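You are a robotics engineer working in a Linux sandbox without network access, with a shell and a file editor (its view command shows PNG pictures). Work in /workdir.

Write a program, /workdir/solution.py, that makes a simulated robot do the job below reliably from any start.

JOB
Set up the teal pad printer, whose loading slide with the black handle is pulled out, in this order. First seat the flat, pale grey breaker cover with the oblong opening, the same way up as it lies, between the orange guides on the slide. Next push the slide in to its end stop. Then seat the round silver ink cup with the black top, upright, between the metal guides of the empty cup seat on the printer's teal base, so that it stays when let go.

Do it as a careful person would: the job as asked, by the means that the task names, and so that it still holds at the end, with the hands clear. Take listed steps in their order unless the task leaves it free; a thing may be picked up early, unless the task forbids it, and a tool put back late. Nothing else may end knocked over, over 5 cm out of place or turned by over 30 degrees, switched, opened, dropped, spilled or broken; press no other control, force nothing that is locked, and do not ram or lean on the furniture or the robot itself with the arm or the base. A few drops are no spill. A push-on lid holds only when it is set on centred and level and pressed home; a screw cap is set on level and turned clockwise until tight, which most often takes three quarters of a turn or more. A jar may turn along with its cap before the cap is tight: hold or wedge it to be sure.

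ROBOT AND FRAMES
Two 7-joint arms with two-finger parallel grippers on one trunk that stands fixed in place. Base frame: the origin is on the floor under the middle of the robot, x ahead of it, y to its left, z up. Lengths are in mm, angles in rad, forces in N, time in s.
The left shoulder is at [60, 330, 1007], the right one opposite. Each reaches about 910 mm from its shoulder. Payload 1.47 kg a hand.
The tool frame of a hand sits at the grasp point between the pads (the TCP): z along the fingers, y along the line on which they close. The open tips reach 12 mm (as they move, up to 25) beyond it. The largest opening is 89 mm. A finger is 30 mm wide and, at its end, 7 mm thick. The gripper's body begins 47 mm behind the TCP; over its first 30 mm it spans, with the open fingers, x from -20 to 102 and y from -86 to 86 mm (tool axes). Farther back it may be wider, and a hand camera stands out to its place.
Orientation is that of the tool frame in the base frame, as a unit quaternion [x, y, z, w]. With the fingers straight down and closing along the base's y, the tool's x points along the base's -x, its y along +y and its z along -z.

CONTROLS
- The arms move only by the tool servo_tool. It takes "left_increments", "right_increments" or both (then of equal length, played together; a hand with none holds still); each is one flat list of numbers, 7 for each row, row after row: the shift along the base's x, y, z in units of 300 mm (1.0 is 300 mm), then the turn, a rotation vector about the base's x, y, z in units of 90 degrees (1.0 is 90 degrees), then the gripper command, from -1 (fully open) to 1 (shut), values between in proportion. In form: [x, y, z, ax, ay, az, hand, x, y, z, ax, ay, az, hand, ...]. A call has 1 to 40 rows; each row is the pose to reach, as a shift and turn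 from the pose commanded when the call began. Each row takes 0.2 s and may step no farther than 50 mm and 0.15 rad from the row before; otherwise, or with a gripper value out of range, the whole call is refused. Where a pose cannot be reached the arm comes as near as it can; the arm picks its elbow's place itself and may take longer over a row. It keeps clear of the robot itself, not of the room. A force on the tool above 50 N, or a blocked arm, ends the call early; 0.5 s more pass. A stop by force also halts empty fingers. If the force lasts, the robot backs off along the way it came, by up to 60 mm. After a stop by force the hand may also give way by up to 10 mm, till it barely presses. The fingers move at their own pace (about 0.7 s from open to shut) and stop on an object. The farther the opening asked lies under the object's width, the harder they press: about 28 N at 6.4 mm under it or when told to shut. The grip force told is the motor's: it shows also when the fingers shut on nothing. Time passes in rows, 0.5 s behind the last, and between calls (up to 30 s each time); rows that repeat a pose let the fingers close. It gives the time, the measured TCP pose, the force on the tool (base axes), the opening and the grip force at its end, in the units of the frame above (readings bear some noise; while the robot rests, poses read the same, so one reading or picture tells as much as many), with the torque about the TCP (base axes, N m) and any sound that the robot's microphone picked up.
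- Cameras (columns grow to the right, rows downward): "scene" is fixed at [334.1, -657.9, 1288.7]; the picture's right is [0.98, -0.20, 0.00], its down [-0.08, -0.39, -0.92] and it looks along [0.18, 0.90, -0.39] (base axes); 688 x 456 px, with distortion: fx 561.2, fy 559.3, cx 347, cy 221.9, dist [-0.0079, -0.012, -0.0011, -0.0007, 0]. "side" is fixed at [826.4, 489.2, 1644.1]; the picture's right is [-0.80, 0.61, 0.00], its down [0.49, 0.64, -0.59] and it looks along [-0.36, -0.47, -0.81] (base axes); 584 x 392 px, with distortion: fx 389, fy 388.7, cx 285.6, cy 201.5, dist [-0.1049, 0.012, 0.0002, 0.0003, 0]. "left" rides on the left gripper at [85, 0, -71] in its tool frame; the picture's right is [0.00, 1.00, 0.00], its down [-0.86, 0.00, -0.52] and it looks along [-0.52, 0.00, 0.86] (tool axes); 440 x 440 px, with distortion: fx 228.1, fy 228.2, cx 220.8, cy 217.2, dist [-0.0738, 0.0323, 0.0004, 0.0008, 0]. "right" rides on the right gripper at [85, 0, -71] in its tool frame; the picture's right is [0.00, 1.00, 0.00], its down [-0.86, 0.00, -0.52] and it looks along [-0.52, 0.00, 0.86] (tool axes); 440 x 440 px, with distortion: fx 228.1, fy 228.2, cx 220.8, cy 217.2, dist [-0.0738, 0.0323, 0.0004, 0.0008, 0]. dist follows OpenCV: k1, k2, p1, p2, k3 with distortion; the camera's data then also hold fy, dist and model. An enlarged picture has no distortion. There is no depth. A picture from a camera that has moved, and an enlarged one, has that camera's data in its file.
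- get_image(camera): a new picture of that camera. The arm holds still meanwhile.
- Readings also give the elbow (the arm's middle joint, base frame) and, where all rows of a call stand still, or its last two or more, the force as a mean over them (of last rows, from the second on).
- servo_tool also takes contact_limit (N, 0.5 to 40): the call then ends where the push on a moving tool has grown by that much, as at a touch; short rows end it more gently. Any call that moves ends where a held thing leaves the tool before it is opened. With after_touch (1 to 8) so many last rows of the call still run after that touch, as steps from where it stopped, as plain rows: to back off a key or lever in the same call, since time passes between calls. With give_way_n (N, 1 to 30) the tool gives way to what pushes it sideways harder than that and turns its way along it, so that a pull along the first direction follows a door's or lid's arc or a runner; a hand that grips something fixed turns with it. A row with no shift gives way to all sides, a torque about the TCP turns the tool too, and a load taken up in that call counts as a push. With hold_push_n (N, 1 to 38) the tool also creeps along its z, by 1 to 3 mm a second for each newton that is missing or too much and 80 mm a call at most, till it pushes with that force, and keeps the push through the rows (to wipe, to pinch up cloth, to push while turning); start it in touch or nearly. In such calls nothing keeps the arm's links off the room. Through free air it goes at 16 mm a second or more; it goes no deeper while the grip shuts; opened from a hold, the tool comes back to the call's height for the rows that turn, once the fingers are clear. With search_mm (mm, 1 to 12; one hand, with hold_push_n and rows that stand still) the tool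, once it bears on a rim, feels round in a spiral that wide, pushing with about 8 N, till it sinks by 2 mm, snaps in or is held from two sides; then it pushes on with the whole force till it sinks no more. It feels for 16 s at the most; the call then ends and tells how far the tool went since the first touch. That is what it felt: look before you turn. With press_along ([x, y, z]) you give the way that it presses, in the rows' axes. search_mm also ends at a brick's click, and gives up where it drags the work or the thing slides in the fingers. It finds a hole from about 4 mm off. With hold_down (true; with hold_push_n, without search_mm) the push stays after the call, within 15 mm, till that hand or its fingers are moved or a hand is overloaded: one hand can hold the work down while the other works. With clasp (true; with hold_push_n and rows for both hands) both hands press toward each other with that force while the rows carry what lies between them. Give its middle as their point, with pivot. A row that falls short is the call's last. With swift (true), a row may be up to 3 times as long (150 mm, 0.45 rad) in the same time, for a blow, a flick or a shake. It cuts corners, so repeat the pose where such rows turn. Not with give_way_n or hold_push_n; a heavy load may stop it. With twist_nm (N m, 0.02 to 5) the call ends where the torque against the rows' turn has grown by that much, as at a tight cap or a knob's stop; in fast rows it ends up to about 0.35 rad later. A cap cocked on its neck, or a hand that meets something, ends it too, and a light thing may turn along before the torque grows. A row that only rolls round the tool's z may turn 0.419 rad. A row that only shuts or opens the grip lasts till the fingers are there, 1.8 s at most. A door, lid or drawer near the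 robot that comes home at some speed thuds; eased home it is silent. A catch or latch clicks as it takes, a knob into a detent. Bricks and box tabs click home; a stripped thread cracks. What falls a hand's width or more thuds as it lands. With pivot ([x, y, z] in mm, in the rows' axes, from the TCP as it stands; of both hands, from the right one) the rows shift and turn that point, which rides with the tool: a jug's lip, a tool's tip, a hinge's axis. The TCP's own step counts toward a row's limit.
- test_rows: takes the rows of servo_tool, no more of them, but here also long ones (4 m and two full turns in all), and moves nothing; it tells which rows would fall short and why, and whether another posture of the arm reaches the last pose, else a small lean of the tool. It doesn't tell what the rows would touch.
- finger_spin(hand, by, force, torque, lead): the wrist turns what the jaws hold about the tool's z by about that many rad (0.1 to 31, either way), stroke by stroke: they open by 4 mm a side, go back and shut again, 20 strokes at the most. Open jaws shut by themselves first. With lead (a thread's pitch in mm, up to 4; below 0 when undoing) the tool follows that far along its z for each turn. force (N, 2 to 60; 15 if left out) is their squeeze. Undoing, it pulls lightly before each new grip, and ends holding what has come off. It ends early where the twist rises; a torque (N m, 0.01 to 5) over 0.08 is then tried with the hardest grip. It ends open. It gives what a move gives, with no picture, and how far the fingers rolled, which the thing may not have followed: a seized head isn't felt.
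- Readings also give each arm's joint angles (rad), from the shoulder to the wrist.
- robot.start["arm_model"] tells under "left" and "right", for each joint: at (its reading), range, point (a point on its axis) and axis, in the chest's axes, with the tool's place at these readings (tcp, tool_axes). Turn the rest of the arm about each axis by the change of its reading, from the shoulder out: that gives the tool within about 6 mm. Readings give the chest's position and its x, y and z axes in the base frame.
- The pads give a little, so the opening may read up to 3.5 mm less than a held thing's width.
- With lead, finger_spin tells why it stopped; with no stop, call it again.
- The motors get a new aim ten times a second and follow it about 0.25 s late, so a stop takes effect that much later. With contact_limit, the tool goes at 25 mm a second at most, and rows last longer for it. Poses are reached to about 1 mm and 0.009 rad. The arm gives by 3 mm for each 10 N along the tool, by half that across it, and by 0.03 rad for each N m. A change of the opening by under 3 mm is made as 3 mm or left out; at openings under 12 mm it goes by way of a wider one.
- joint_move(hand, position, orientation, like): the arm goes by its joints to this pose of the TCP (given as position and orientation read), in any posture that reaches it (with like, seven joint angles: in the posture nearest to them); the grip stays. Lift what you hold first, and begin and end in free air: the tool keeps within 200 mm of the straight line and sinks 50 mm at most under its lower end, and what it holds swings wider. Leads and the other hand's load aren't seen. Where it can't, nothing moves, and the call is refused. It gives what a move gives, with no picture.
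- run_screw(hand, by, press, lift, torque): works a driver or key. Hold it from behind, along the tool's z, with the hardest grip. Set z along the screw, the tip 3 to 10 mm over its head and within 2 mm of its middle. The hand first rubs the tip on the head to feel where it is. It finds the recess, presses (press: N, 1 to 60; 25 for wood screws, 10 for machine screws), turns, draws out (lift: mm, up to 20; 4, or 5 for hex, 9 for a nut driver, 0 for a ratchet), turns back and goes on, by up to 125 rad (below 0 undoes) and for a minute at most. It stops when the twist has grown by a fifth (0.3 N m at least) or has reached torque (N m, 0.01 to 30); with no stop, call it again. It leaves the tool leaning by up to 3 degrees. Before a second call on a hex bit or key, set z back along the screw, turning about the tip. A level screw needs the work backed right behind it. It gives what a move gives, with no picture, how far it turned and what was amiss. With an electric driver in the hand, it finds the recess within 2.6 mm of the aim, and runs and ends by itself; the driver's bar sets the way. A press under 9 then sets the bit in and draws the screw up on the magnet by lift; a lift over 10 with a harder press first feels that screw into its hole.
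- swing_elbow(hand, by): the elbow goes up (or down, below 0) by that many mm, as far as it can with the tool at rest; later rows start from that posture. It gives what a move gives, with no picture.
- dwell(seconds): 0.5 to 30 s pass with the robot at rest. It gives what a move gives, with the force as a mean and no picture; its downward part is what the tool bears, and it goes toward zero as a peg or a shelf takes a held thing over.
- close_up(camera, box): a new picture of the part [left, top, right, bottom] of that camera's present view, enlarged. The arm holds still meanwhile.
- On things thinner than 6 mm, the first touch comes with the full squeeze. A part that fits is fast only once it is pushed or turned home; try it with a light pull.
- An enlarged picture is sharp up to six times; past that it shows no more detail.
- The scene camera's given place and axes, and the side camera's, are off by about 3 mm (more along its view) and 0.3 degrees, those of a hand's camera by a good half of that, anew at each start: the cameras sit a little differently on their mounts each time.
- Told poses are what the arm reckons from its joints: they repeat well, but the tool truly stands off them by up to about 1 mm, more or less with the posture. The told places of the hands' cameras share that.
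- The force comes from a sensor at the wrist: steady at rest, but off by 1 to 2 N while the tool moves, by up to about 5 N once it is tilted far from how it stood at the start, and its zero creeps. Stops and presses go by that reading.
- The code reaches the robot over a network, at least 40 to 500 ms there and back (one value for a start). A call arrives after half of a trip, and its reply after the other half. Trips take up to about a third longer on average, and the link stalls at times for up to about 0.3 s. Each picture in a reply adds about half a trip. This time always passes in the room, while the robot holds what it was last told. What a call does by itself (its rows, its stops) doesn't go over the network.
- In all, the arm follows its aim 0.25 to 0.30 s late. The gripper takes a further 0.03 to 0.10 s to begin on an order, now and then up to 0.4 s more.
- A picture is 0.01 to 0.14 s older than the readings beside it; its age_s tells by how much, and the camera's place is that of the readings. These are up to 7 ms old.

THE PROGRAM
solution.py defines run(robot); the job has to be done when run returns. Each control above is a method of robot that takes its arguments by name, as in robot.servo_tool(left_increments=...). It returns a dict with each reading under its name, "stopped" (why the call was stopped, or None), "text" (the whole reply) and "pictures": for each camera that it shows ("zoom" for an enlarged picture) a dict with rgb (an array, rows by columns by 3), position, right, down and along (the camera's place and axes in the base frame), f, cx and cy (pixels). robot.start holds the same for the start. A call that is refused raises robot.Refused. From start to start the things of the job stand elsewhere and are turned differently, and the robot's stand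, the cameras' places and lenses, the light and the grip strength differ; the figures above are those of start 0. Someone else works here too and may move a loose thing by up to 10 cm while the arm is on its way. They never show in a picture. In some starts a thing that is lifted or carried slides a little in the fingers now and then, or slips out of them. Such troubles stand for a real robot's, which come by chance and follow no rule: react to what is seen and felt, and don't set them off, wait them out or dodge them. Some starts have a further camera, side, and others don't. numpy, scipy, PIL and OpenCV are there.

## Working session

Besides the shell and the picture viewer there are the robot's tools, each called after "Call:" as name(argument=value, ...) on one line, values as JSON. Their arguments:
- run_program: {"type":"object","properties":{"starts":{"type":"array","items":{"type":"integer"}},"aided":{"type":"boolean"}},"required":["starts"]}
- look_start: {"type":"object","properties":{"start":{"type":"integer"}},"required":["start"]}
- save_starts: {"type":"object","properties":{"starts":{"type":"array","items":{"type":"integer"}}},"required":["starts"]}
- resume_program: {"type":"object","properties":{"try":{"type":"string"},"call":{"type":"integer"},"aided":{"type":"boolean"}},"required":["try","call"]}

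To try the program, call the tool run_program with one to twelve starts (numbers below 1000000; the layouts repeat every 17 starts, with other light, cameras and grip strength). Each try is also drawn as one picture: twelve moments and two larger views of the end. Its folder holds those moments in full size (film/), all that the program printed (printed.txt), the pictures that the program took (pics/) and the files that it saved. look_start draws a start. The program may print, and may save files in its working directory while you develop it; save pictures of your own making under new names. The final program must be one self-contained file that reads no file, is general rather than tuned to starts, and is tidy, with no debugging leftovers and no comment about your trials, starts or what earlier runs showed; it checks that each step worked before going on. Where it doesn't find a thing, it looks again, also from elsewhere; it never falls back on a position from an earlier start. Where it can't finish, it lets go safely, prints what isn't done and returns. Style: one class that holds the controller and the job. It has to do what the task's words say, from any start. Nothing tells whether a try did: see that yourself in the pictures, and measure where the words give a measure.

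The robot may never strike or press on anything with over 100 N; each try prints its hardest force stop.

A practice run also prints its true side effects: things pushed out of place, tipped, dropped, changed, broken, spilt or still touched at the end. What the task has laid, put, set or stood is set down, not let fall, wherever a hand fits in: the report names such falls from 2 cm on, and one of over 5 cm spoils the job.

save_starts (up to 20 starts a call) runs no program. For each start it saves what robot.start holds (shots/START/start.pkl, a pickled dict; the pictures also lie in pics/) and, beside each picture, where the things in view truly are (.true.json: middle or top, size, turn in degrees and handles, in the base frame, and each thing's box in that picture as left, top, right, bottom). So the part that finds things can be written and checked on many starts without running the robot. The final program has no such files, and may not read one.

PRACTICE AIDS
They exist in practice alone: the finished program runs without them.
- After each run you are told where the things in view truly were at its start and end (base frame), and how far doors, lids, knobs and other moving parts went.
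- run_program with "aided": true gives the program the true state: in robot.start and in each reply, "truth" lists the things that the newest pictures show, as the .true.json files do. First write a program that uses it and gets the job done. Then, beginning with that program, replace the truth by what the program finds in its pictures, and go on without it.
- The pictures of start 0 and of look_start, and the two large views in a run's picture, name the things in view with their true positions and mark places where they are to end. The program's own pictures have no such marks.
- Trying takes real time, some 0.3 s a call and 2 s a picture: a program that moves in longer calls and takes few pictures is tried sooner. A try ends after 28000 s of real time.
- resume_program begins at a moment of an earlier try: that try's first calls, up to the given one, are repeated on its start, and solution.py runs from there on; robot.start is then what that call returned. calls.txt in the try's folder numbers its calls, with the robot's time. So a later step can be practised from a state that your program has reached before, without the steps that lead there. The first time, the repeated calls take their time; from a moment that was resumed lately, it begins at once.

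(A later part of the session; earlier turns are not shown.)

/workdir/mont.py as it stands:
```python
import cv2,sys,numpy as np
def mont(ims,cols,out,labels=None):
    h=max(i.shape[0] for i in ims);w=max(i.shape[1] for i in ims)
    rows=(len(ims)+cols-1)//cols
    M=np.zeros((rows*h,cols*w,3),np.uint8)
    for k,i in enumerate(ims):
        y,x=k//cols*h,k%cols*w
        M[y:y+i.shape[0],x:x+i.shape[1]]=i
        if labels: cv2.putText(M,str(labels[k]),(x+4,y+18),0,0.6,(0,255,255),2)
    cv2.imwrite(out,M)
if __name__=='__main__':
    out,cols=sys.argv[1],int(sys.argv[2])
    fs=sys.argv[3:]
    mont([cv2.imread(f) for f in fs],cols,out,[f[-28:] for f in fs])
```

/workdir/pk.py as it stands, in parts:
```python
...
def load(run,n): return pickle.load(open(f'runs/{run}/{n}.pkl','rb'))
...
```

Call:
run_program(starts=[36,41,37,44,46,47,49,50])

```text
start 36: the program ran to its end; ended at 405 s after 160 calls; force stops 0; side effects: none; picture: runs/023_start36/film.png
truly, at the start (base frame, mm): blank breaker cover middle [574.0, -308.0, 830.0], turned 14.0 degrees; pad printer fixture top [640.0, -6.0, 876.0], turned -90.0 degrees; pad printer loading slide middle [605.0, -6.0, 872.0], slid to 130.0 (shut 0.0, open 130.0); ink cup middle [483.0, -82.0, 848.0], turned -92.0 degrees; ink cup seat top [780.0, 200.0, 870.0], turned -90.0 degrees; pad printer power switch middle [675.0, -146.0, 905.0], turned to 0.0 degrees (shut 0.0, open 90.0); pad printer print button middle [681.0, -234.0, 905.0], slid to -0.0 (shut 0.0, open 2.0)
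truly, at the end (base frame, mm): blank breaker cover middle [770.0, -5.0, 886.0], turned -1.0 degrees; pad printer fixture top [770.0, -6.0, 876.0], turned -90.0 degrees; pad printer loading slide middle [735.0, -6.0, 872.0], slid to -0.0 (shut 0.0, open 130.0); ink cup middle [781.0, 200.0, 898.0], turned -155.0 degrees; ink cup seat top [780.0, 200.0, 870.0], turned -90.0 degrees; lens cloth middle [554.0, 498.0, 821.0], its own corners [[476.0, 561.0, 824.0], [491.0, 424.0, 821.0], [628.0, 436.0, 824.0], [613.0, 573.0, 821.0]], 100% lying open; pad printer print button middle [681.0, -234.0, 905.0], slid to -0.0 (shut 0.0, open 2.0); pad printer power switch middle [675.0, -146.0, 905.0], turned to 0.0 degrees (shut 0.0, open 90.0); thirty-two amp unmarked breaker handle middle [741.0, 313.0, 893.0], turned to -18.0 degrees (shut -18.0, open 18.0); hundred twenty-five amp unmarked breaker handle middle [741.0, 423.0, 893.0], turned to -18.0 degrees (shut -18.0, open 18.0)
truly, parts that move: pad printer loading slide slides from 0 (shut) to 130 (open) mm: 130 at the start, -0 to 130 on the way, -0 at the end; pad printer power switch turns from 0 (shut) to 90 (open) degrees: 0 at the start, 0 to 0 on the way, 0 at the end; pad printer print button slides from 0 (shut) to 2 (open) mm: -0 at the start, -0 to -0 on the way, -0 at the end; pad printer printing pad slides from 0 (shut) to 70 (open) mm: -0 at the start, -0 to -0 on the way, -0 at the end; thirty-two amp unmarked breaker handle turns from -18 (shut) to 18 (open) degrees: -18 at the start, -18 to -18 on the way, -18 at the end; hundred twenty-five amp unmarked breaker handle turns from -18 (shut) to 18 (open) degrees: -18 at the start, -18 to -18 on the way, -18 at the end; sixty-three amp breaker handle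 turns from -18 (shut) to 18 (open) degrees: -18 at the start, -18 to -18 on the way, -18 at the end
#21 Trying to seat the breaker cover: the breaker cover slipped out of the fingers
#33 Trying to seat the breaker cover: the breaker cover slipped out of the fingers
#48 Trying to seat the breaker cover: the breaker cover slipped out of the fingers
#60 Trying to seat the breaker cover: practice drop of breaker cover
#109 Trying to seat the ink cup: practice drop of ink cup
#122 Trying to seat the ink cup: the ink cup slipped out of the fingers
#160 The printer is set up.

start 41: the program ran to its end; ended at 1768 s after 730 calls; force stops 0; side effects: none; picture: runs/023_start41/film.png
truly, at the start (base frame, mm): blank breaker cover middle [547.0, -177.0, 830.0], turned 126.0 degrees; pad printer fixture top [640.0, -5.0, 876.0], turned -90.0 degrees; pad printer loading slide middle [605.0, -5.0, 872.0], slid to 130.0 (shut 0.0, open 130.0); ink cup middle [486.0, 224.0, 848.0], turned -66.0 degrees; ink cup seat top [780.0, 200.0, 870.0], turned -90.0 degrees; pad printer power switch middle [675.0, -146.0, 905.0], turned to 0.0 degrees (shut 0.0, open 90.0); pad printer print button middle [681.0, -234.0, 905.0], slid to -0.0 (shut 0.0, open 2.0); pad printer printing pad middle [770.0, 30.0, 1000.0], slid to -0.0 (shut 0.0, open 70.0)
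truly, at the end (base frame, mm): blank breaker cover middle [769.0, -5.0, 886.0], turned 180.0 degrees; pad printer fixture top [770.0, -5.0, 876.0], turned -90.0 degrees; pad printer loading slide middle [735.0, -5.0, 872.0], slid to -0.0 (shut 0.0, open 130.0); ink cup middle [592.0, 200.0, 852.0], turned -134.0 degrees; ink cup seat top [780.0, 200.0, 870.0], turned -90.0 degrees; lens cloth middle [554.0, 498.0, 821.0], its own corners [[476.0, 561.0, 824.0], [491.0, 424.0, 821.0], [628.0, 436.0, 824.0], [613.0, 573.0, 821.0]], 100% lying open; pad printer print button middle [681.0, -234.0, 905.0], slid to -0.0 (shut 0.0, open 2.0); pad printer power switch middle [675.0, -146.0, 905.0], turned to -0.0 degrees (shut 0.0, open 90.0); thirty-two amp unmarked breaker handle middle [741.0, 309.0, 893.0], turned to -18.0 degrees (shut -18.0, open 18.0); hundred twenty-five amp unmarked breaker handle middle [741.0, 419.0, 893.0], turned to -18.0 degrees (shut -18.0, open 18.0)
truly, parts that move: pad printer loading slide slides from 0 (shut) to 130 (open) mm: 130 at the start, -0 to 130 on the way, -0 at the end; pad printer power switch turns from 0 (shut) to 90 (open) degrees: 0 at the start, 0 to 0 on the way, -0 at the end; pad printer print button slides from 0 (shut) to 2 (open) mm: -0 at the start, -0 to -0 on the way, -0 at the end; pad printer printing pad slides from 0 (shut) to 70 (open) mm: -0 at the start, -0 to -0 on the way, -0 at the end; thirty-two amp unmarked breaker handle turns from -18 (shut) to 18 (open) degrees: -18 at the start, -18 to -18 on the way, -18 at the end; hundred twenty-five amp unmarked breaker handle turns from -18 (shut) to 18 (open) degrees: -18 at the start, -18 to -18 on the way, -18 at the end; laser marker mark button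 slides from 0 (shut) to 2 (open) mm: -0 at the start, -0 to -0 on the way, -0 at the end
#19 Trying to seat the breaker cover: practice drop of breaker cover
#82 Trying to seat the ink cup: practice drop of ink cup
#175 Trying to seat the ink cup: the ink cup is not where the hand looks for it
#258 Trying to seat the ink cup: the ink cup is not where the hand looks for it
#341 Trying to seat the ink cup: the ink cup is not where the hand looks for it
#377 Trying to seat the ink cup: the ink cup is not where the hand looks for it
#441 Trying to seat the ink cup: the ink cup is not where the hand looks for it
#473 Trying to seat the ink cup: the ink cup is not where the hand looks for it
#515 Trying to seat the ink cup: the ink cup is not where the hand looks for it
#550 Trying to seat the ink cup: the ink cup is not where the hand looks for it
#617 Trying to seat the ink cup: the ink cup is not where the hand looks for it
#680 Trying to seat the ink cup: the ink cup is not where the hand looks for it
#729 Trying to seat the ink cup: the ink cup is not where the hand looks for it
#730 Not done: seat the ink cup

start 37: the program ran to its end; ended at 432 s after 174 calls; force stops 0; side effects: none; picture: runs/023_start37/film.png
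truly, at the start (base frame, mm): blank breaker cover middle [543.0, -93.0, 830.0], turned 122.0 degrees; pad printer fixture top [640.0, 44.0, 876.0], turned -90.0 degrees; pad printer loading slide middle [605.0, 44.0, 872.0], slid to 130.0 (shut 0.0, open 130.0); ink cup middle [493.0, 371.0, 848.0], turned 4.0 degrees; ink cup seat top [780.0, 250.0, 870.0], turned -90.0 degrees; pad printer power switch middle [675.0, -96.0, 905.0], turned to 0.0 degrees (shut 0.0, open 90.0); pad printer print button middle [681.0, -184.0, 905.0], slid to -0.0 (shut 0.0, open 2.0); pad printer printing pad middle [770.0, 80.0, 1000.0], slid to -0.0 (shut 0.0, open 70.0)
truly, at the end (base frame, mm): blank breaker cover middle [771.0, 45.0, 886.0], turned -180.0 degrees; pad printer fixture top [770.0, 44.0, 876.0], turned -90.0 degrees; pad printer loading slide middle [735.0, 44.0, 872.0], slid to 0.0 (shut 0.0, open 130.0); ink cup middle [780.0, 250.0, 898.0], turned -96.0 degrees; ink cup seat top [780.0, 250.0, 870.0], turned -90.0 degrees; lens cloth middle [554.0, 548.0, 821.0], its own corners [[476.0, 611.0, 824.0], [491.0, 474.0, 821.0], [628.0, 486.0, 824.0], [613.0, 623.0, 821.0]], 100% lying open; pad printer print button middle [681.0, -184.0, 905.0], slid to -0.0 (shut 0.0, open 2.0); thirty-two amp unmarked breaker handle middle [741.0, 368.0, 893.0], turned to -18.0 degrees (shut -18.0, open 18.0); hundred twenty-five amp unmarked breaker handle middle [741.0, 478.0, 893.0], turned to -18.0 degrees (shut -18.0, open 18.0)
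truly, parts that move: pad printer loading slide slides from 0 (shut) to 130 (open) mm: 130 at the start, 0 to 130 on the way, 0 at the end; pad printer power switch turns from 0 (shut) to 90 (open) degrees: 0 at the start, 0 to 0 on the way, 0 at the end; pad printer print button slides from 0 (shut) to 2 (open) mm: -0 at the start, -0 to -0 on the way, -0 at the end; pad printer printing pad slides from 0 (shut) to 70 (open) mm: -0 at the start, -0 to -0 on the way, -0 at the end; thirty-two amp unmarked breaker handle turns from -18 (shut) to 18 (open) degrees: -18 at the start, -18 to -18 on the way, -18 at the end; hundred twenty-five amp unmarked breaker handle turns from -18 (shut) to 18 (open) degrees: -18 at the start, -18 to -18 on the way, -18 at the end; laser marker mark button slides from 0 (shut) to 2 (open) mm: -0 at the start, -0 to -0 on the way, -0 at the end; sixty-three amp breaker handle turns from -18 (shut) to 18 (open) degrees: -18 at the start, -18 to -18 on the way, -18 at the end
#37 Trying to seat the breaker cover: practice drop of breaker cover
#74 Trying to seat the breaker cover: the orange guides don't show where they should
#126 Trying to seat the ink cup: practice drop of ink cup
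#174 The printer is set up.

start 44: the program ran to its end; ended at 330 s after 111 calls; force stops 0; side effects: none; picture: runs/023_start44/film.png
truly, at the start (base frame, mm): blank breaker cover middle [541.0, -213.0, 830.0], turned 125.0 degrees; pad printer fixture top [640.0, 94.0, 876.0], turned -90.0 degrees; pad printer loading slide middle [605.0, 94.0, 872.0], slid to 130.0 (shut 0.0, open 130.0); ink cup middle [555.0, 360.0, 848.0], turned -49.0 degrees; ink cup seat top [780.0, 300.0, 870.0], turned -90.0 degrees; pad printer print button middle [681.0, -134.0, 905.0], slid to -0.0 (shut 0.0, open 2.0); pad printer power switch middle [675.0, -46.0, 905.0], turned to 0.0 degrees (shut 0.0, open 90.0)
truly, at the end (base frame, mm): blank breaker cover middle [771.0, 95.0, 886.0], turned -180.0 degrees; pad printer fixture top [770.0, 94.0, 876.0], turned -90.0 degrees; pad printer loading slide middle [735.0, 94.0, 872.0], slid to -0.0 (shut 0.0, open 130.0); ink cup middle [780.0, 300.0, 898.0], turned 77.0 degrees; ink cup seat top [780.0, 300.0, 870.0], turned -90.0 degrees; thirty-two amp unmarked breaker handle middle [741.0, 418.0, 893.0], turned to -18.0 degrees (shut -18.0, open 18.0); pad printer print button middle [681.0, -134.0, 905.0], slid to -0.0 (shut 0.0, open 2.0)
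truly, parts that move: pad printer loading slide slides from 0 (shut) to 130 (open) mm: 130 at the start, -0 to 130 on the way, -0 at the end; pad printer print button slides from 0 (shut) to 2 (open) mm: -0 at the start, -0 to -0 on the way, -0 at the end; pad printer power switch turns from 0 (shut) to 90 (open) degrees: 0 at the start, 0 to 0 on the way, 0 at the end; pad printer printing pad slides from 0 (shut) to 70 (open) mm: -0 at the start, -0 to -0 on the way, -0 at the end; thirty-two amp unmarked breaker handle turns from -18 (shut) to 18 (open) degrees: -18 at the start, -18 to -18 on the way, -18 at the end; hundred twenty-five amp unmarked breaker handle turns from -18 (shut) to 18 (open) degrees: -18 at the start, -18 to -18 on the way, -18 at the end; sixty-three amp breaker handle turns from -18 (shut) to 18 (open) degrees: -18 at the start, -18 to -18 on the way, -18 at the end
#18 Trying to seat the breaker cover: practice drop of breaker cover
#59 Trying to seat the ink cup: practice drop of ink cup
#111 The printer is set up.

start 46: the program ran to its end; ended at 323 s after 108 calls; force stops 0; side effects: none; picture: runs/023_start46/film.png
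truly, at the start (base frame, mm): blank breaker cover middle [582.0, -264.0, 830.0], turned -66.0 degrees; pad printer fixture top [640.0, 44.0, 876.0], turned -90.0 degrees; pad printer loading slide middle [605.0, 44.0, 872.0], slid to 130.0 (shut 0.0, open 130.0); ink cup middle [491.0, 161.0, 848.0], turned 149.0 degrees; ink cup seat top [780.0, 250.0, 870.0], turned -90.0 degrees; code reader power switch middle [675.0, -970.0, 905.0], turned to 0.0 degrees (shut 0.0, open 90.0); pad printer printing pad middle [770.0, 80.0, 1000.0], slid to -0.0 (shut 0.0, open 70.0); marking bench right drawer middle [589.0, -820.0, 721.0], slid to 0.0 (shut 0.0, open 336.0)
truly, at the end (base frame, mm): blank breaker cover middle [773.0, 45.0, 886.0], turned 180.0 degrees; pad printer fixture top [770.0, 44.0, 876.0], turned -90.0 degrees; pad printer loading slide middle [735.0, 44.0, 872.0], slid to -0.0 (shut 0.0, open 130.0); ink cup middle [678.0, 230.0, 851.0], turned 84.0 degrees; ink cup seat top [780.0, 250.0, 870.0], turned -90.0 degrees; lens cloth middle [554.0, 548.0, 821.0], its own corners [[476.0, 611.0, 824.0], [491.0, 474.0, 821.0], [628.0, 486.0, 824.0], [613.0, 623.0, 821.0]], 100% lying open; pad printer print button middle [681.0, -184.0, 905.0], slid to -0.0 (shut 0.0, open 2.0); thirty-two amp unmarked breaker handle middle [741.0, 380.0, 893.0], turned to -18.0 degrees (shut -18.0, open 18.0)
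truly, parts that move: pad printer loading slide slides from 0 (shut) to 130 (open) mm: 130 at the start, -0 to 130 on the way, -0 at the end; code reader power switch turns from 0 (shut) to 90 (open) degrees: 0 at the start, 0 to 0 on the way, 0 at the end; pad printer printing pad slides from 0 (shut) to 70 (open) mm: -0 at the start, -0 to -0 on the way, -0 at the end; marking bench right drawer slides from 0 (shut) to 336 (open) mm: 0 at the start, 0 to 0 on the way, 0 at the end; pad printer print button slides from 0 (shut) to 2 (open) mm: -0 at the start, -0 to -0 on the way, -0 at the end; pad printer power switch turns from 0 (shut) to 90 (open) degrees: 0 at the start, 0 to 0 on the way, 0 at the end; thirty-two amp unmarked breaker handle turns from -18 (shut) to 18 (open) degrees: -18 at the start, -18 to -18 on the way, -18 at the end; hundred twenty-five amp unmarked breaker handle turns from -18 (shut) to 18 (open) degrees: -18 at the start, -18 to -18 on the way, -18 at the end
#19 Trying to seat the breaker cover: the breaker cover slipped out of the fingers
#31 Trying to seat the breaker cover: practice drop of breaker cover
#55 Trying to seat the breaker cover: the breaker cover slipped out of the fingers
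#96 Trying to seat the ink cup: practice drop of ink cup
#97 Trying to seat the ink cup: no hand fits round the ink cup
#98 Trying to seat the ink cup: no hand fits round the ink cup
#99 Trying to seat the ink cup: no hand fits round the ink cup
#100 Trying to seat the ink cup: no hand fits round the ink cup
#101 Trying to seat the ink cup: no hand fits round the ink cup
#102 Trying to seat the ink cup: no hand fits round the ink cup
#103 Trying to seat the ink cup: no hand fits round the ink cup
#104 Trying to seat the ink cup: no hand fits round the ink cup
#105 Trying to seat the ink cup: no hand fits round the ink cup
#106 Trying to seat the ink cup: no hand fits round the ink cup
#107 Trying to seat the ink cup: no hand fits round the ink cup
#108 Not done: seat the ink cup

start 47: the program ran to its end; ended at 382 s after 145 calls; force stops 0; side effects: none; picture: runs/023_start47/film.png
truly, at the start (base frame, mm): blank breaker cover middle [573.0, -279.0, 830.0], turned -121.0 degrees; pad printer fixture top [640.0, 95.0, 876.0], turned -90.0 degrees; pad printer loading slide middle [605.0, 95.0, 872.0], slid to 130.0 (shut 0.0, open 130.0); ink cup middle [507.0, 446.0, 848.0], turned 8.0 degrees; ink cup seat top [780.0, 300.0, 870.0], turned -90.0 degrees; pad printer print button middle [681.0, -134.0, 905.0], slid to -0.0 (shut 0.0, open 2.0); pad printer power switch middle [675.0, -46.0, 905.0], turned to 0.0 degrees (shut 0.0, open 90.0); pad printer printing pad middle [770.0, 130.0, 1000.0], slid to -0.0 (shut 0.0, open 70.0)
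truly, at the end (base frame, mm): blank breaker cover middle [773.0, 94.0, 886.0], turned 180.0 degrees; pad printer fixture top [770.0, 95.0, 876.0], turned -90.0 degrees; pad printer loading slide middle [735.0, 95.0, 872.0], slid to -0.0 (shut 0.0, open 130.0); ink cup middle [779.0, 300.0, 898.0], turned -142.0 degrees; ink cup seat top [780.0, 300.0, 870.0], turned -90.0 degrees; lens cloth middle [554.0, 598.0, 821.0], its own corners [[476.0, 661.0, 824.0], [491.0, 524.0, 821.0], [628.0, 536.0, 824.0], [613.0, 673.0, 821.0]], 100% lying open; pad printer print button middle [681.0, -134.0, 905.0], slid to -0.0 (shut 0.0, open 2.0); thirty-two amp unmarked breaker handle middle [741.0, 466.0, 893.0], turned to -18.0 degrees (shut -18.0, open 18.0)
truly, parts that move: pad printer loading slide slides from 0 (shut) to 130 (open) mm: 130 at the start, -0 to 130 on the way, -0 at the end; pad printer print button slides from 0 (shut) to 2 (open) mm: -0 at the start, -0 to -0 on the way, -0 at the end; pad printer power switch turns from 0 (shut) to 90 (open) degrees: 0 at the start, 0 to 0 on the way, 0 at the end; pad printer printing pad slides from 0 (shut) to 70 (open) mm: -0 at the start, -0 to -0 on the way, -0 at the end; thirty-two amp unmarked breaker handle turns from -18 (shut) to 18 (open) degrees: -18 at the start, -18 to -18 on the way, -18 at the end; hundred twenty-five amp unmarked breaker handle turns from -18 (shut) to 18 (open) degrees: -18 at the start, -18 to -18 on the way, -18 at the end; laser marker mark button slides from 0 (shut) to 2 (open) mm: -0 at the start, -0 to -0 on the way, -0 at the end
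#20 Trying to seat the breaker cover: practice drop of breaker cover
#86 Trying to seat the ink cup: practice drop of ink cup
#145 The printer is set up.

start 49: the program ran to its end; ended at 327 s after 121 calls; force stops 0; side effects: none; picture: runs/023_start49/film.png
truly, at the start (base frame, mm): blank breaker cover middle [554.0, -274.0, 830.0], turned -122.0 degrees; pad printer fixture top [640.0, 95.0, 876.0], turned -90.0 degrees; pad printer loading slide middle [605.0, 95.0, 872.0], slid to 130.0 (shut 0.0, open 130.0); ink cup middle [492.0, 466.0, 848.0], turned 159.0 degrees; ink cup seat top [780.0, 300.0, 870.0], turned -90.0 degrees; pad printer power switch middle [675.0, -46.0, 905.0], turned to 0.0 degrees (shut 0.0, open 90.0); pad printer print button middle [681.0, -134.0, 905.0], slid to -0.0 (shut 0.0, open 2.0)
truly, at the end (base frame, mm): blank breaker cover middle [770.0, 94.0, 886.0], turned 0.0 degrees; pad printer fixture top [770.0, 95.0, 876.0], turned -90.0 degrees; pad printer loading slide middle [735.0, 95.0, 872.0], slid to -0.0 (shut 0.0, open 130.0); ink cup middle [781.0, 299.0, 898.0], turned 55.0 degrees; ink cup seat top [780.0, 300.0, 870.0], turned -90.0 degrees; lens cloth middle [554.0, 598.0, 821.0], its own corners [[476.0, 661.0, 824.0], [491.0, 524.0, 821.0], [628.0, 536.0, 824.0], [613.0, 673.0, 821.0]], 100% lying open; pad printer print button middle [681.0, -134.0, 905.0], slid to -0.0 (shut 0.0, open 2.0)
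truly, parts that move: pad printer loading slide slides from 0 (shut) to 130 (open) mm: 130 at the start, -0 to 130 on the way, -0 at the end; pad printer power switch turns from 0 (shut) to 90 (open) degrees: 0 at the start, 0 to 0 on the way, 0 at the end; pad printer print button slides from 0 (shut) to 2 (open) mm: -0 at the start, -0 to -0 on the way, -0 at the end; pad printer printing pad slides from 0 (shut) to 70 (open) mm: -0 at the start, -0 to -0 on the way, -0 at the end; thirty-two amp unmarked breaker handle turns from -18 (shut) to 18 (open) degrees: -18 at the start, -18 to -18 on the way, -18 at the end; sixty-three amp breaker handle turns from -18 (shut) to 18 (open) degrees: -18 at the start, -18 to -18 on the way, -18 at the end; laser marker mark button slides from 0 (shut) to 2 (open) mm: -0 at the start, -0 to -0 on the way, -0 at the end; hundred twenty-five amp unmarked breaker handle turns from -18 (shut) to 18 (open) degrees: -18 at the start, -18 to -18 on the way, -18 at the end
#20 Trying to seat the breaker cover: practice drop of breaker cover
#71 Trying to seat the ink cup: practice drop of ink cup
#121 The printer is set up.

start 50: the program ran to its end; ended at 435 s after 170 calls; force stops 0; side effects: none; picture: runs/023_start50/film.png
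truly, at the start (base frame, mm): blank breaker cover middle [564.0, -265.0, 830.0], turned 149.0 degrees; pad printer fixture top [640.0, -6.0, 876.0], turned -90.0 degrees; pad printer loading slide middle [605.0, -6.0, 872.0], slid to 130.0 (shut 0.0, open 130.0); ink cup middle [499.0, 205.0, 848.0], turned -163.0 degrees; ink cup seat top [780.0, 200.0, 870.0], turned -90.0 degrees; pad printer power switch middle [675.0, -146.0, 905.0], turned to 0.0 degrees (shut 0.0, open 90.0); pad printer print button middle [681.0, -234.0, 905.0], slid to -0.0 (shut 0.0, open 2.0)
truly, at the end (base frame, mm): blank breaker cover middle [771.0, -6.0, 886.0], turned 0.0 degrees; pad printer fixture top [770.0, -6.0, 876.0], turned -90.0 degrees; pad printer loading slide middle [735.0, -6.0, 872.0], slid to -0.0 (shut 0.0, open 130.0); ink cup middle [781.0, 200.0, 898.0], turned 147.0 degrees; ink cup seat top [780.0, 200.0, 870.0], turned -90.0 degrees; lens cloth middle [554.0, 498.0, 821.0], its own corners [[476.0, 561.0, 824.0], [491.0, 424.0, 821.0], [628.0, 436.0, 824.0], [613.0, 573.0, 821.0]], 100% lying open; pad printer print button middle [681.0, -234.0, 905.0], slid to -0.0 (shut 0.0, open 2.0); pad printer power switch middle [675.0, -146.0, 905.0], turned to 0.0 degrees (shut 0.0, open 90.0)
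truly, parts that move: pad printer loading slide slides from 0 (shut) to 130 (open) mm: 130 at the start, -0 to 130 on the way, -0 at the end; pad printer power switch turns from 0 (shut) to 90 (open) degrees: 0 at the start, 0 to 0 on the way, 0 at the end; pad printer print button slides from 0 (shut) to 2 (open) mm: -0 at the start, -0 to -0 on the way, -0 at the end; pad printer printing pad slides from 0 (shut) to 70 (open) mm: -0 at the start, -0 to -0 on the way, -0 at the end; laser marker mark button slides from 0 (shut) to 2 (open) mm: -0 at the start, -0 to -0 on the way, -0 at the end; thirty-two amp unmarked breaker handle turns from -18 (shut) to 18 (open) degrees: -18 at the start, -18 to -18 on the way, -18 at the end
#19 Trying to seat the breaker cover: the breaker cover slipped out of the fingers
#31 Trying to seat the breaker cover: practice drop of breaker cover
#82 Trying to seat the ink cup: practice drop of ink cup
#137 Trying to seat the ink cup: the ink cup slipped out of the fingers
#150 Trying to seat the ink cup: the ink cup slipped out of the fingers
#168 The printer is set up.
```

```bash
cd /workdir && sed -n '/DROP ink/,$p' runs/023_start41/log.txt | grep -E "look |^survey|^grip" | sed 's/  */ /g; s/unknown: \[[^]]*\]//; s/\.[0-9] / /g' | head -24 | cut -c1-130; sed -n '/DROP ink/,$p' runs/023_start46/log.txt | grep -E "look |^survey|^grip" | head -2| cut -c1-150; grep -B12 -A3 "don't show" runs/023_start37/log.txt | cut -c1-130 | sed 's/  */ /g'
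```

```text
 #83 look 18 left
survey []  K[24 | 61 51 50 50 49 46] 1.5s
 #84 look 19 right
survey []  K[11 | 50 48 46 45 42 38] 1.3s
 #86 look 20 left
survey []  K[16 | 46 43 42 40 38 38] 1.4s
 #89 look 21 right
survey []  K[10 | 53 52 45 45 40 37] 1.3s
 #90 look 22 left
survey []  K[14 | 52 51 48 43 42 42] 1.8s
 #92 look 23 right
survey [('ink cup', '( 589 196 871 | -88 lean 106 to 93)', 106.0)]  K[8 | 100 46 44 43 43 39] 0.9s
grip 145 left ( -6 0 38 | f -0 t 68.0) ( 586 234 866 | f 97 t 40.7) 6.5s
 #97 look 24 left
survey []  K[16 11 - 8 12 21 26 40 11] 0.2s
 #98 look 25 left
survey []  K[24 | 44 40 38 38 37 36] 1.2s
 #99 look 26 right
survey []  K[10 | 60 51 47 47 40 36] 1.4s
 #103 look 27 left
survey []  K[17 | 54 44 44 44 42 40] 1.3s
 #105 look 28 right
survey []  K[14 | 57 53 51 36 35 35] 1.2s
 #106 look 29 left
  #97 look 21 left
survey [('ink cup', '( 700.4  230.4  839.5 |  146.4 lean 88.6 to 177)', 88.6)] unknown: []  K[31 | 80 72 66 65 56 51] 1.5s
 #66 138.1s l n3 ( 380.0 360.0 1130.1 | f -0.3 t 25.0) err 0.1 0.000 w0.0 F [-1.1, 1.2, 1.1] J [0.2, -0.9, -0.2, 2.4, -0.2, 1.
route left [('( 599.8 31.1 944.8 | f -90.3 t 0.0)', 26)] 0.1s
 #67 142.4s l n18 ( 599.8 30.5 944.6 | f -90.2 t 0.2) err 0.6 0.003 w0.0 F [-0.1, 0.1, 0.2] J [0.6, 0.5, -0.2, 1.4, 0.1, 1.2
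 #68 144.6s l n8 ( 599.8 31.6 910.0 | f -90.2 t 0.2) err 0.6 0.003 5 w0.0 F [0.0, 0.0, 0.3] J [0.7, 0.6, -0.2, 1.5, 0.1, 1.1,
 #69 149.4s l n23 ( 545.0 31.1 910.5 | f -90.2 t 0.5) err 11.1 0.008 8 w0.0 F [1.1, -0.2, 0.0] J [0.7, 0.4, -0.2, 1.7, 0.1, 1
 #70 150.8s l n4 ( 556.9 31.4 909.9 | f -90.3 t 0.5) err 0.7 0.003 w0.0 F [-0.2, 0.2, 0.4] J [0.7, 0.4, -0.2, 1.7, 0.1, 1.1,
 #71 152.3s l n5 ( 557.0 31.3 954.9 | f -90.3 t 0.5) err 0.1 0.000 w0.0 F [-0.4, 0.2, 0.2] J [0.7, 0.4, -0.2, 1.6, 0.1, 1.2,
 #72 154.1s l n3 ( 557.0 31.3 954.8 | f -90.3 t 0.5) err 0.1 0.000 w88.8 F [-0.4, 0.2, 0.2] J [0.7, 0.4, -0.2, 1.6, 0.1, 1.2
route left [('( 573.1 115.0 981.4 | f -0.1 t 40.0)', 41)] 0.1s
 #73 158.8s l n20 ( 573.8 115.1 982.0 | f -0.6 t 40.0) err 0.9 0.009 w88.8 F [-1.4, 1.6, 2.0] J [0.7, -0.0, -0.3, 2.3, -0.8, 
 #74 look 20 left
nest False ( 643.0 30.9 878.8 | -0.3) G[4 | 43 26 16 14 13 12]
Trying to seat the breaker cover: the orange guides don't show where they should
grip 74 right ( -0.0 11.4 24.4 | f 90.0 t 15.0) ( 532.8 -182.6 847.2 | f 89.6 t 15.0) 1.2s
route left [('( 380.0 360.0 1130.0 | f -0.0 t 25.0)', 70)] 0.1s
 #75 162.9s l n10 ( 379.4 360.0 1129.5 | f -0.1 t 25.0) err 0.8 0.003 w88.8 F [-1.2, 0.9, 1.3] J [0.6, -1.0, -0.4, 2.4, -0.5, 
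```

```bash
cd /workdir && grep -E "^nest|^survey|^grip|^place|DROP|look " runs/023_start37/log.txt | sed -n '/DROP/,/look 24/p' | sed 's/  */ /g; s/unknown: \[[^]]*\]//; s/\.[0-9] / /g; s/breaker //' | cut -c1-110 | tail -32; python3 - <<'EOF'
import pickle,cv2,numpy as np
from mont import mont
g=lambda r,n: np.ascontiguousarray(pickle.load(open(f'runs/023_start{r}/look{n:02d}.pkl','rb'))[0]['rgb'][:,:,::-1])
mont([g(41,18),g(41,23),g(41,24),g(46,21),g(37,19),g(37,20)],3,'v/a.png',['41-18','41-23','41-24','46-21','37-19','37-20'])
EOF
```

```text
 #133 look 34 left
survey [('ink cup', '( 613 251 872 | -179 lean 178 to -40)', 178.7)]  K[100] 0.0s
nest True ( 783 248 867 | -0.1) S[93]
place ( 533 261 848 | 175 lean 94 to 90) False 4.3s
 #137 look 35 left
place ( 533 261 848 | 175 lean 94 to 90) False 4.7s
 #142 look 36 left
survey [('ink cup', '( 532 261 849 | 175 lean 94 to 90)', 94.4)]  K[100] 0.0s
grip 119 left ( 6 0 38 | f 0 t 30.0) ( 532 300 852 | f -89 t 64.4) 7.0s
 #145 look 37 left
survey [('ink cup', '( 532 254 850 | 175 lean 94 to 90)', 94.7)]  K[89] 0.0s
grip 108 left ( 6 0 38 | f 0 t 30.0) ( 532 292 853 | f -90 t 64.7) 6.9s
 #148 look 38 left
survey [('ink cup', '( 532 253 850 | 172 lean 97 to 90)', 97.3)]  K[72 16 - 9 3 0 15 21 -] 0.2s
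place ( 533 285 815 | -135.1) False 4.0s
 #152 look 39 left
place ( 533 285 815 | -135.1) False 4.2s
 #157 look 40 left
survey [('ink cup', '( 533 284 816 | -135.5)', 0.1)]  K[74 74 27 20 5 34 28 18 36] 0.2s
grip 18 left ( 0 0 38 | f -0 t 30.0) ( 533 284 854 | f -75 t 30.0) 3.1s
 #160 look 41 left
survey [('ink cup', '( 534 279 815 | -135.5)', 0.3)]  K[100] 0.0s
grip 11 left ( 0 0 38 | f -0 t 30.0) ( 534 279 853 | f -75 t 30.0) 3.1s
 #163 look 42 left
survey [('ink cup', '( 534 280 815 | -135.5)', 0.3)]  K[87] 0.0s
place ( 783 248 867 | -120.1) True 1.5s
 #168 look 43 left
nest True ( 782 249 866 | -0.1) S[85]
place ( 782 249 866 | -120.1) True 1.4s
 #173 look 44 left
survey [('ink cup', '( 781 249 864 | -120.2)', 0.1)]  K[80] 0.0s
nest True ( 781 248 865 | 0.0) S[90]
```

View /workdir/v/a.png

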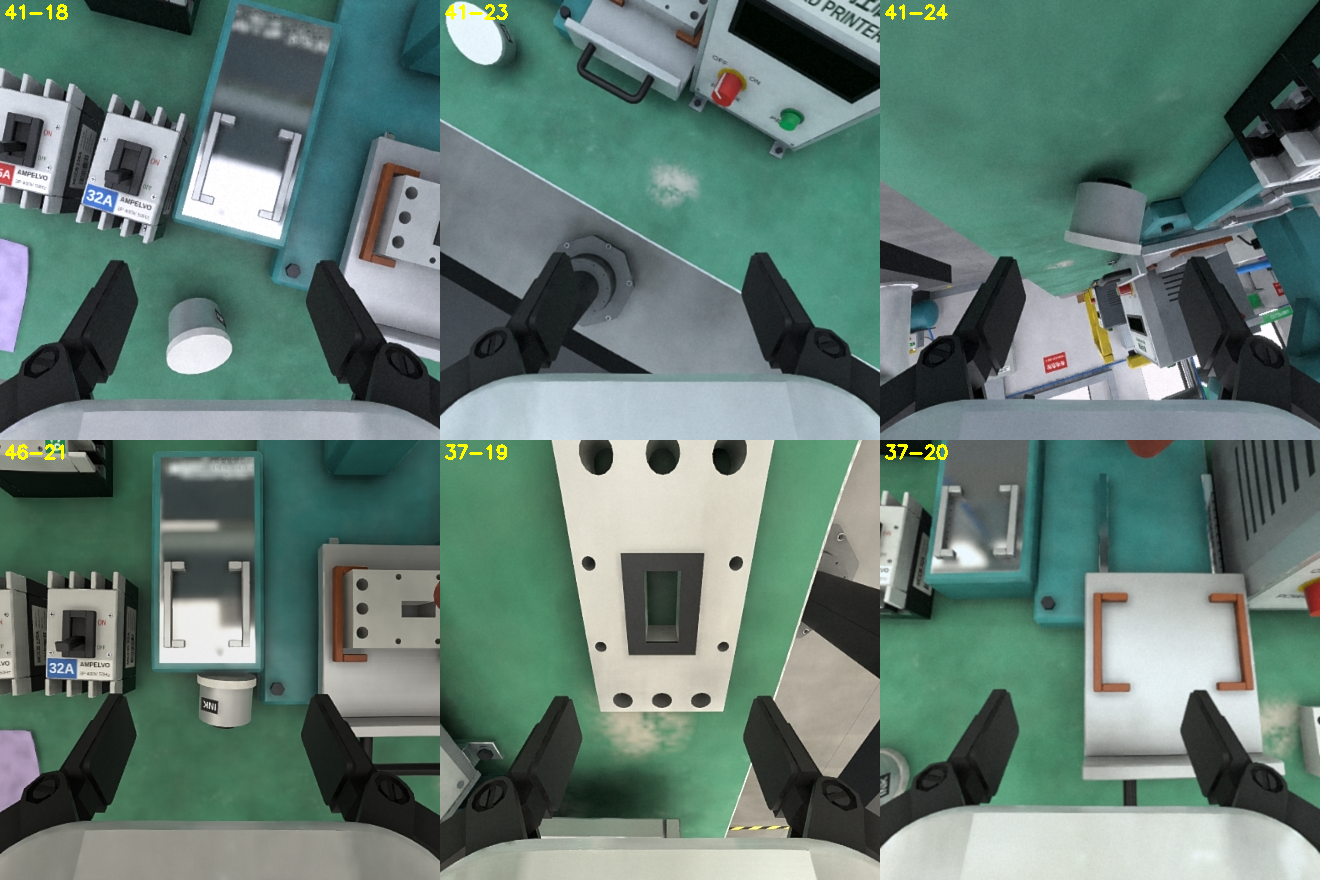

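```bash
cd /workdir && grep -E "^nest|^survey \[\(|^grip|^place|DROP|look " runs/023_start37/log.txt | sed -n '/DROP br/,/look 24/p' | head -48 | sed 's/  */ /g; s/unknown: \[[^]]*\]//; s/\.[0-9] / /g; s/breaker //; s/, (.ink cup[^]]*//' | cut -c1-86 | paste -sd' ' | sed 's/#/\n#/g'
```

```text
DROP cover [ -83. -119. 40.]  
#38 look 10 right  
#39 look 11 left survey [('ink cup', '( 494 371 816 | -0.1)', 0.3)]  C[19 | 34 28 28 27 26 26] K[95 46   
#42 look 12 left survey [('ink cup', '( 496 373 814 | -0.1)', 0.5)]  C[64 | 59 34 33 28 27 26] K[97] 2.  
#44 look 13 right survey [('cover', '( 536 -65 874 | 21 lean 50 to -69)', 50.3)]  C[33 | 100 100 100 80  grip 116 right ( -0 -52 21 | f 90 t 0.0) ( 530 -49 928 | f -69 t 50.3) 0.9s  
#47 look 14 right survey [('cover', '( 536 -68 871 | 21 lean 50 to -69)', 50.6)]  C[94] K[25] 0.0s nest True ( 642 63 874 | -0.3) G[57 | 57 48 46 41 29 27] grip 118 right ( -0 -16 21 | f 90 t 0.0) ( 538 -74 897 | f -68 t 50.6) 0.8s  
#49 look 15 right survey [('cover', '( 536 -68 871 | 21 lean 50 to -69)', 50.8)]  C[97] K[-] 0.0s nest True ( 641 39 877 | -0.3) G[91 | 91 90 37 35 33 28] grip 108 right ( -0 -52 21 | f 90 t 0.0) ( 530 -53 925 | f -68 t 50.8) 0.9s  
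#51 look 16 right survey [('cover', '( 536 -69 871 | 21 lean 50 to -69)', 50.9)]  C[96] K[36] 0.0s nest True ( 651 34 879 | -0.2) G[52 | 64 62 52 41 20 20] grip 137 right ( -0 -52 21 | f 90 t 0.0) ( 530 -54 925 | f -69 t 50.9) 0.8s  
#54 look 17 right survey [('cover', '( 536 -69 871 | 20 lean 50 to -69)', 50.7)]  C[82] K[-] 0.0s nest True ( 682 30 878 | -0.3) G[64 | 78 67 63 48 37] place ( 532 -194 815 | -0.1) False 0.3s  
#59 look 18 right place ( 532 -194 815 | -0.1) False 0.2s  
#64 look 19 right survey [('cover', '( 532 -194 822 | -0.4)', 0.3)]  C[100] K[-] 0.0s  
#74 look 20 left nest False ( 643 30 878 | -0.3) G[4 | 43 26 16 14 13 12] grip 74 right ( -0 11 24 | f 90 t 15.0) ( 532 -182 847 | f 89 t 15.0) 1.2s  
#78 look 21 right survey [('cover', '( 534 -193 823 | -0.4)', 0.4)]  C[100] K[-] 0.0s grip 61 right ( -0 11 24 | f 90 t 15.0) ( 534 -181 847 | f 89 t 15.0) 1.2s  
#81 look 22 right survey [('cover', '( 534 -193 822 | -0.4)', 0.2)]  C[94] K[-] 0.0s place ( 643 30 878 | -0.3) True 0.3s  
#87 look 23 right nest True ( 641 44 878 | -0.0) G[56 | 56 38 38 33 33 32] place ( 641 44 878 | -0.0) True 0.3s  
#89 look 24 right
```

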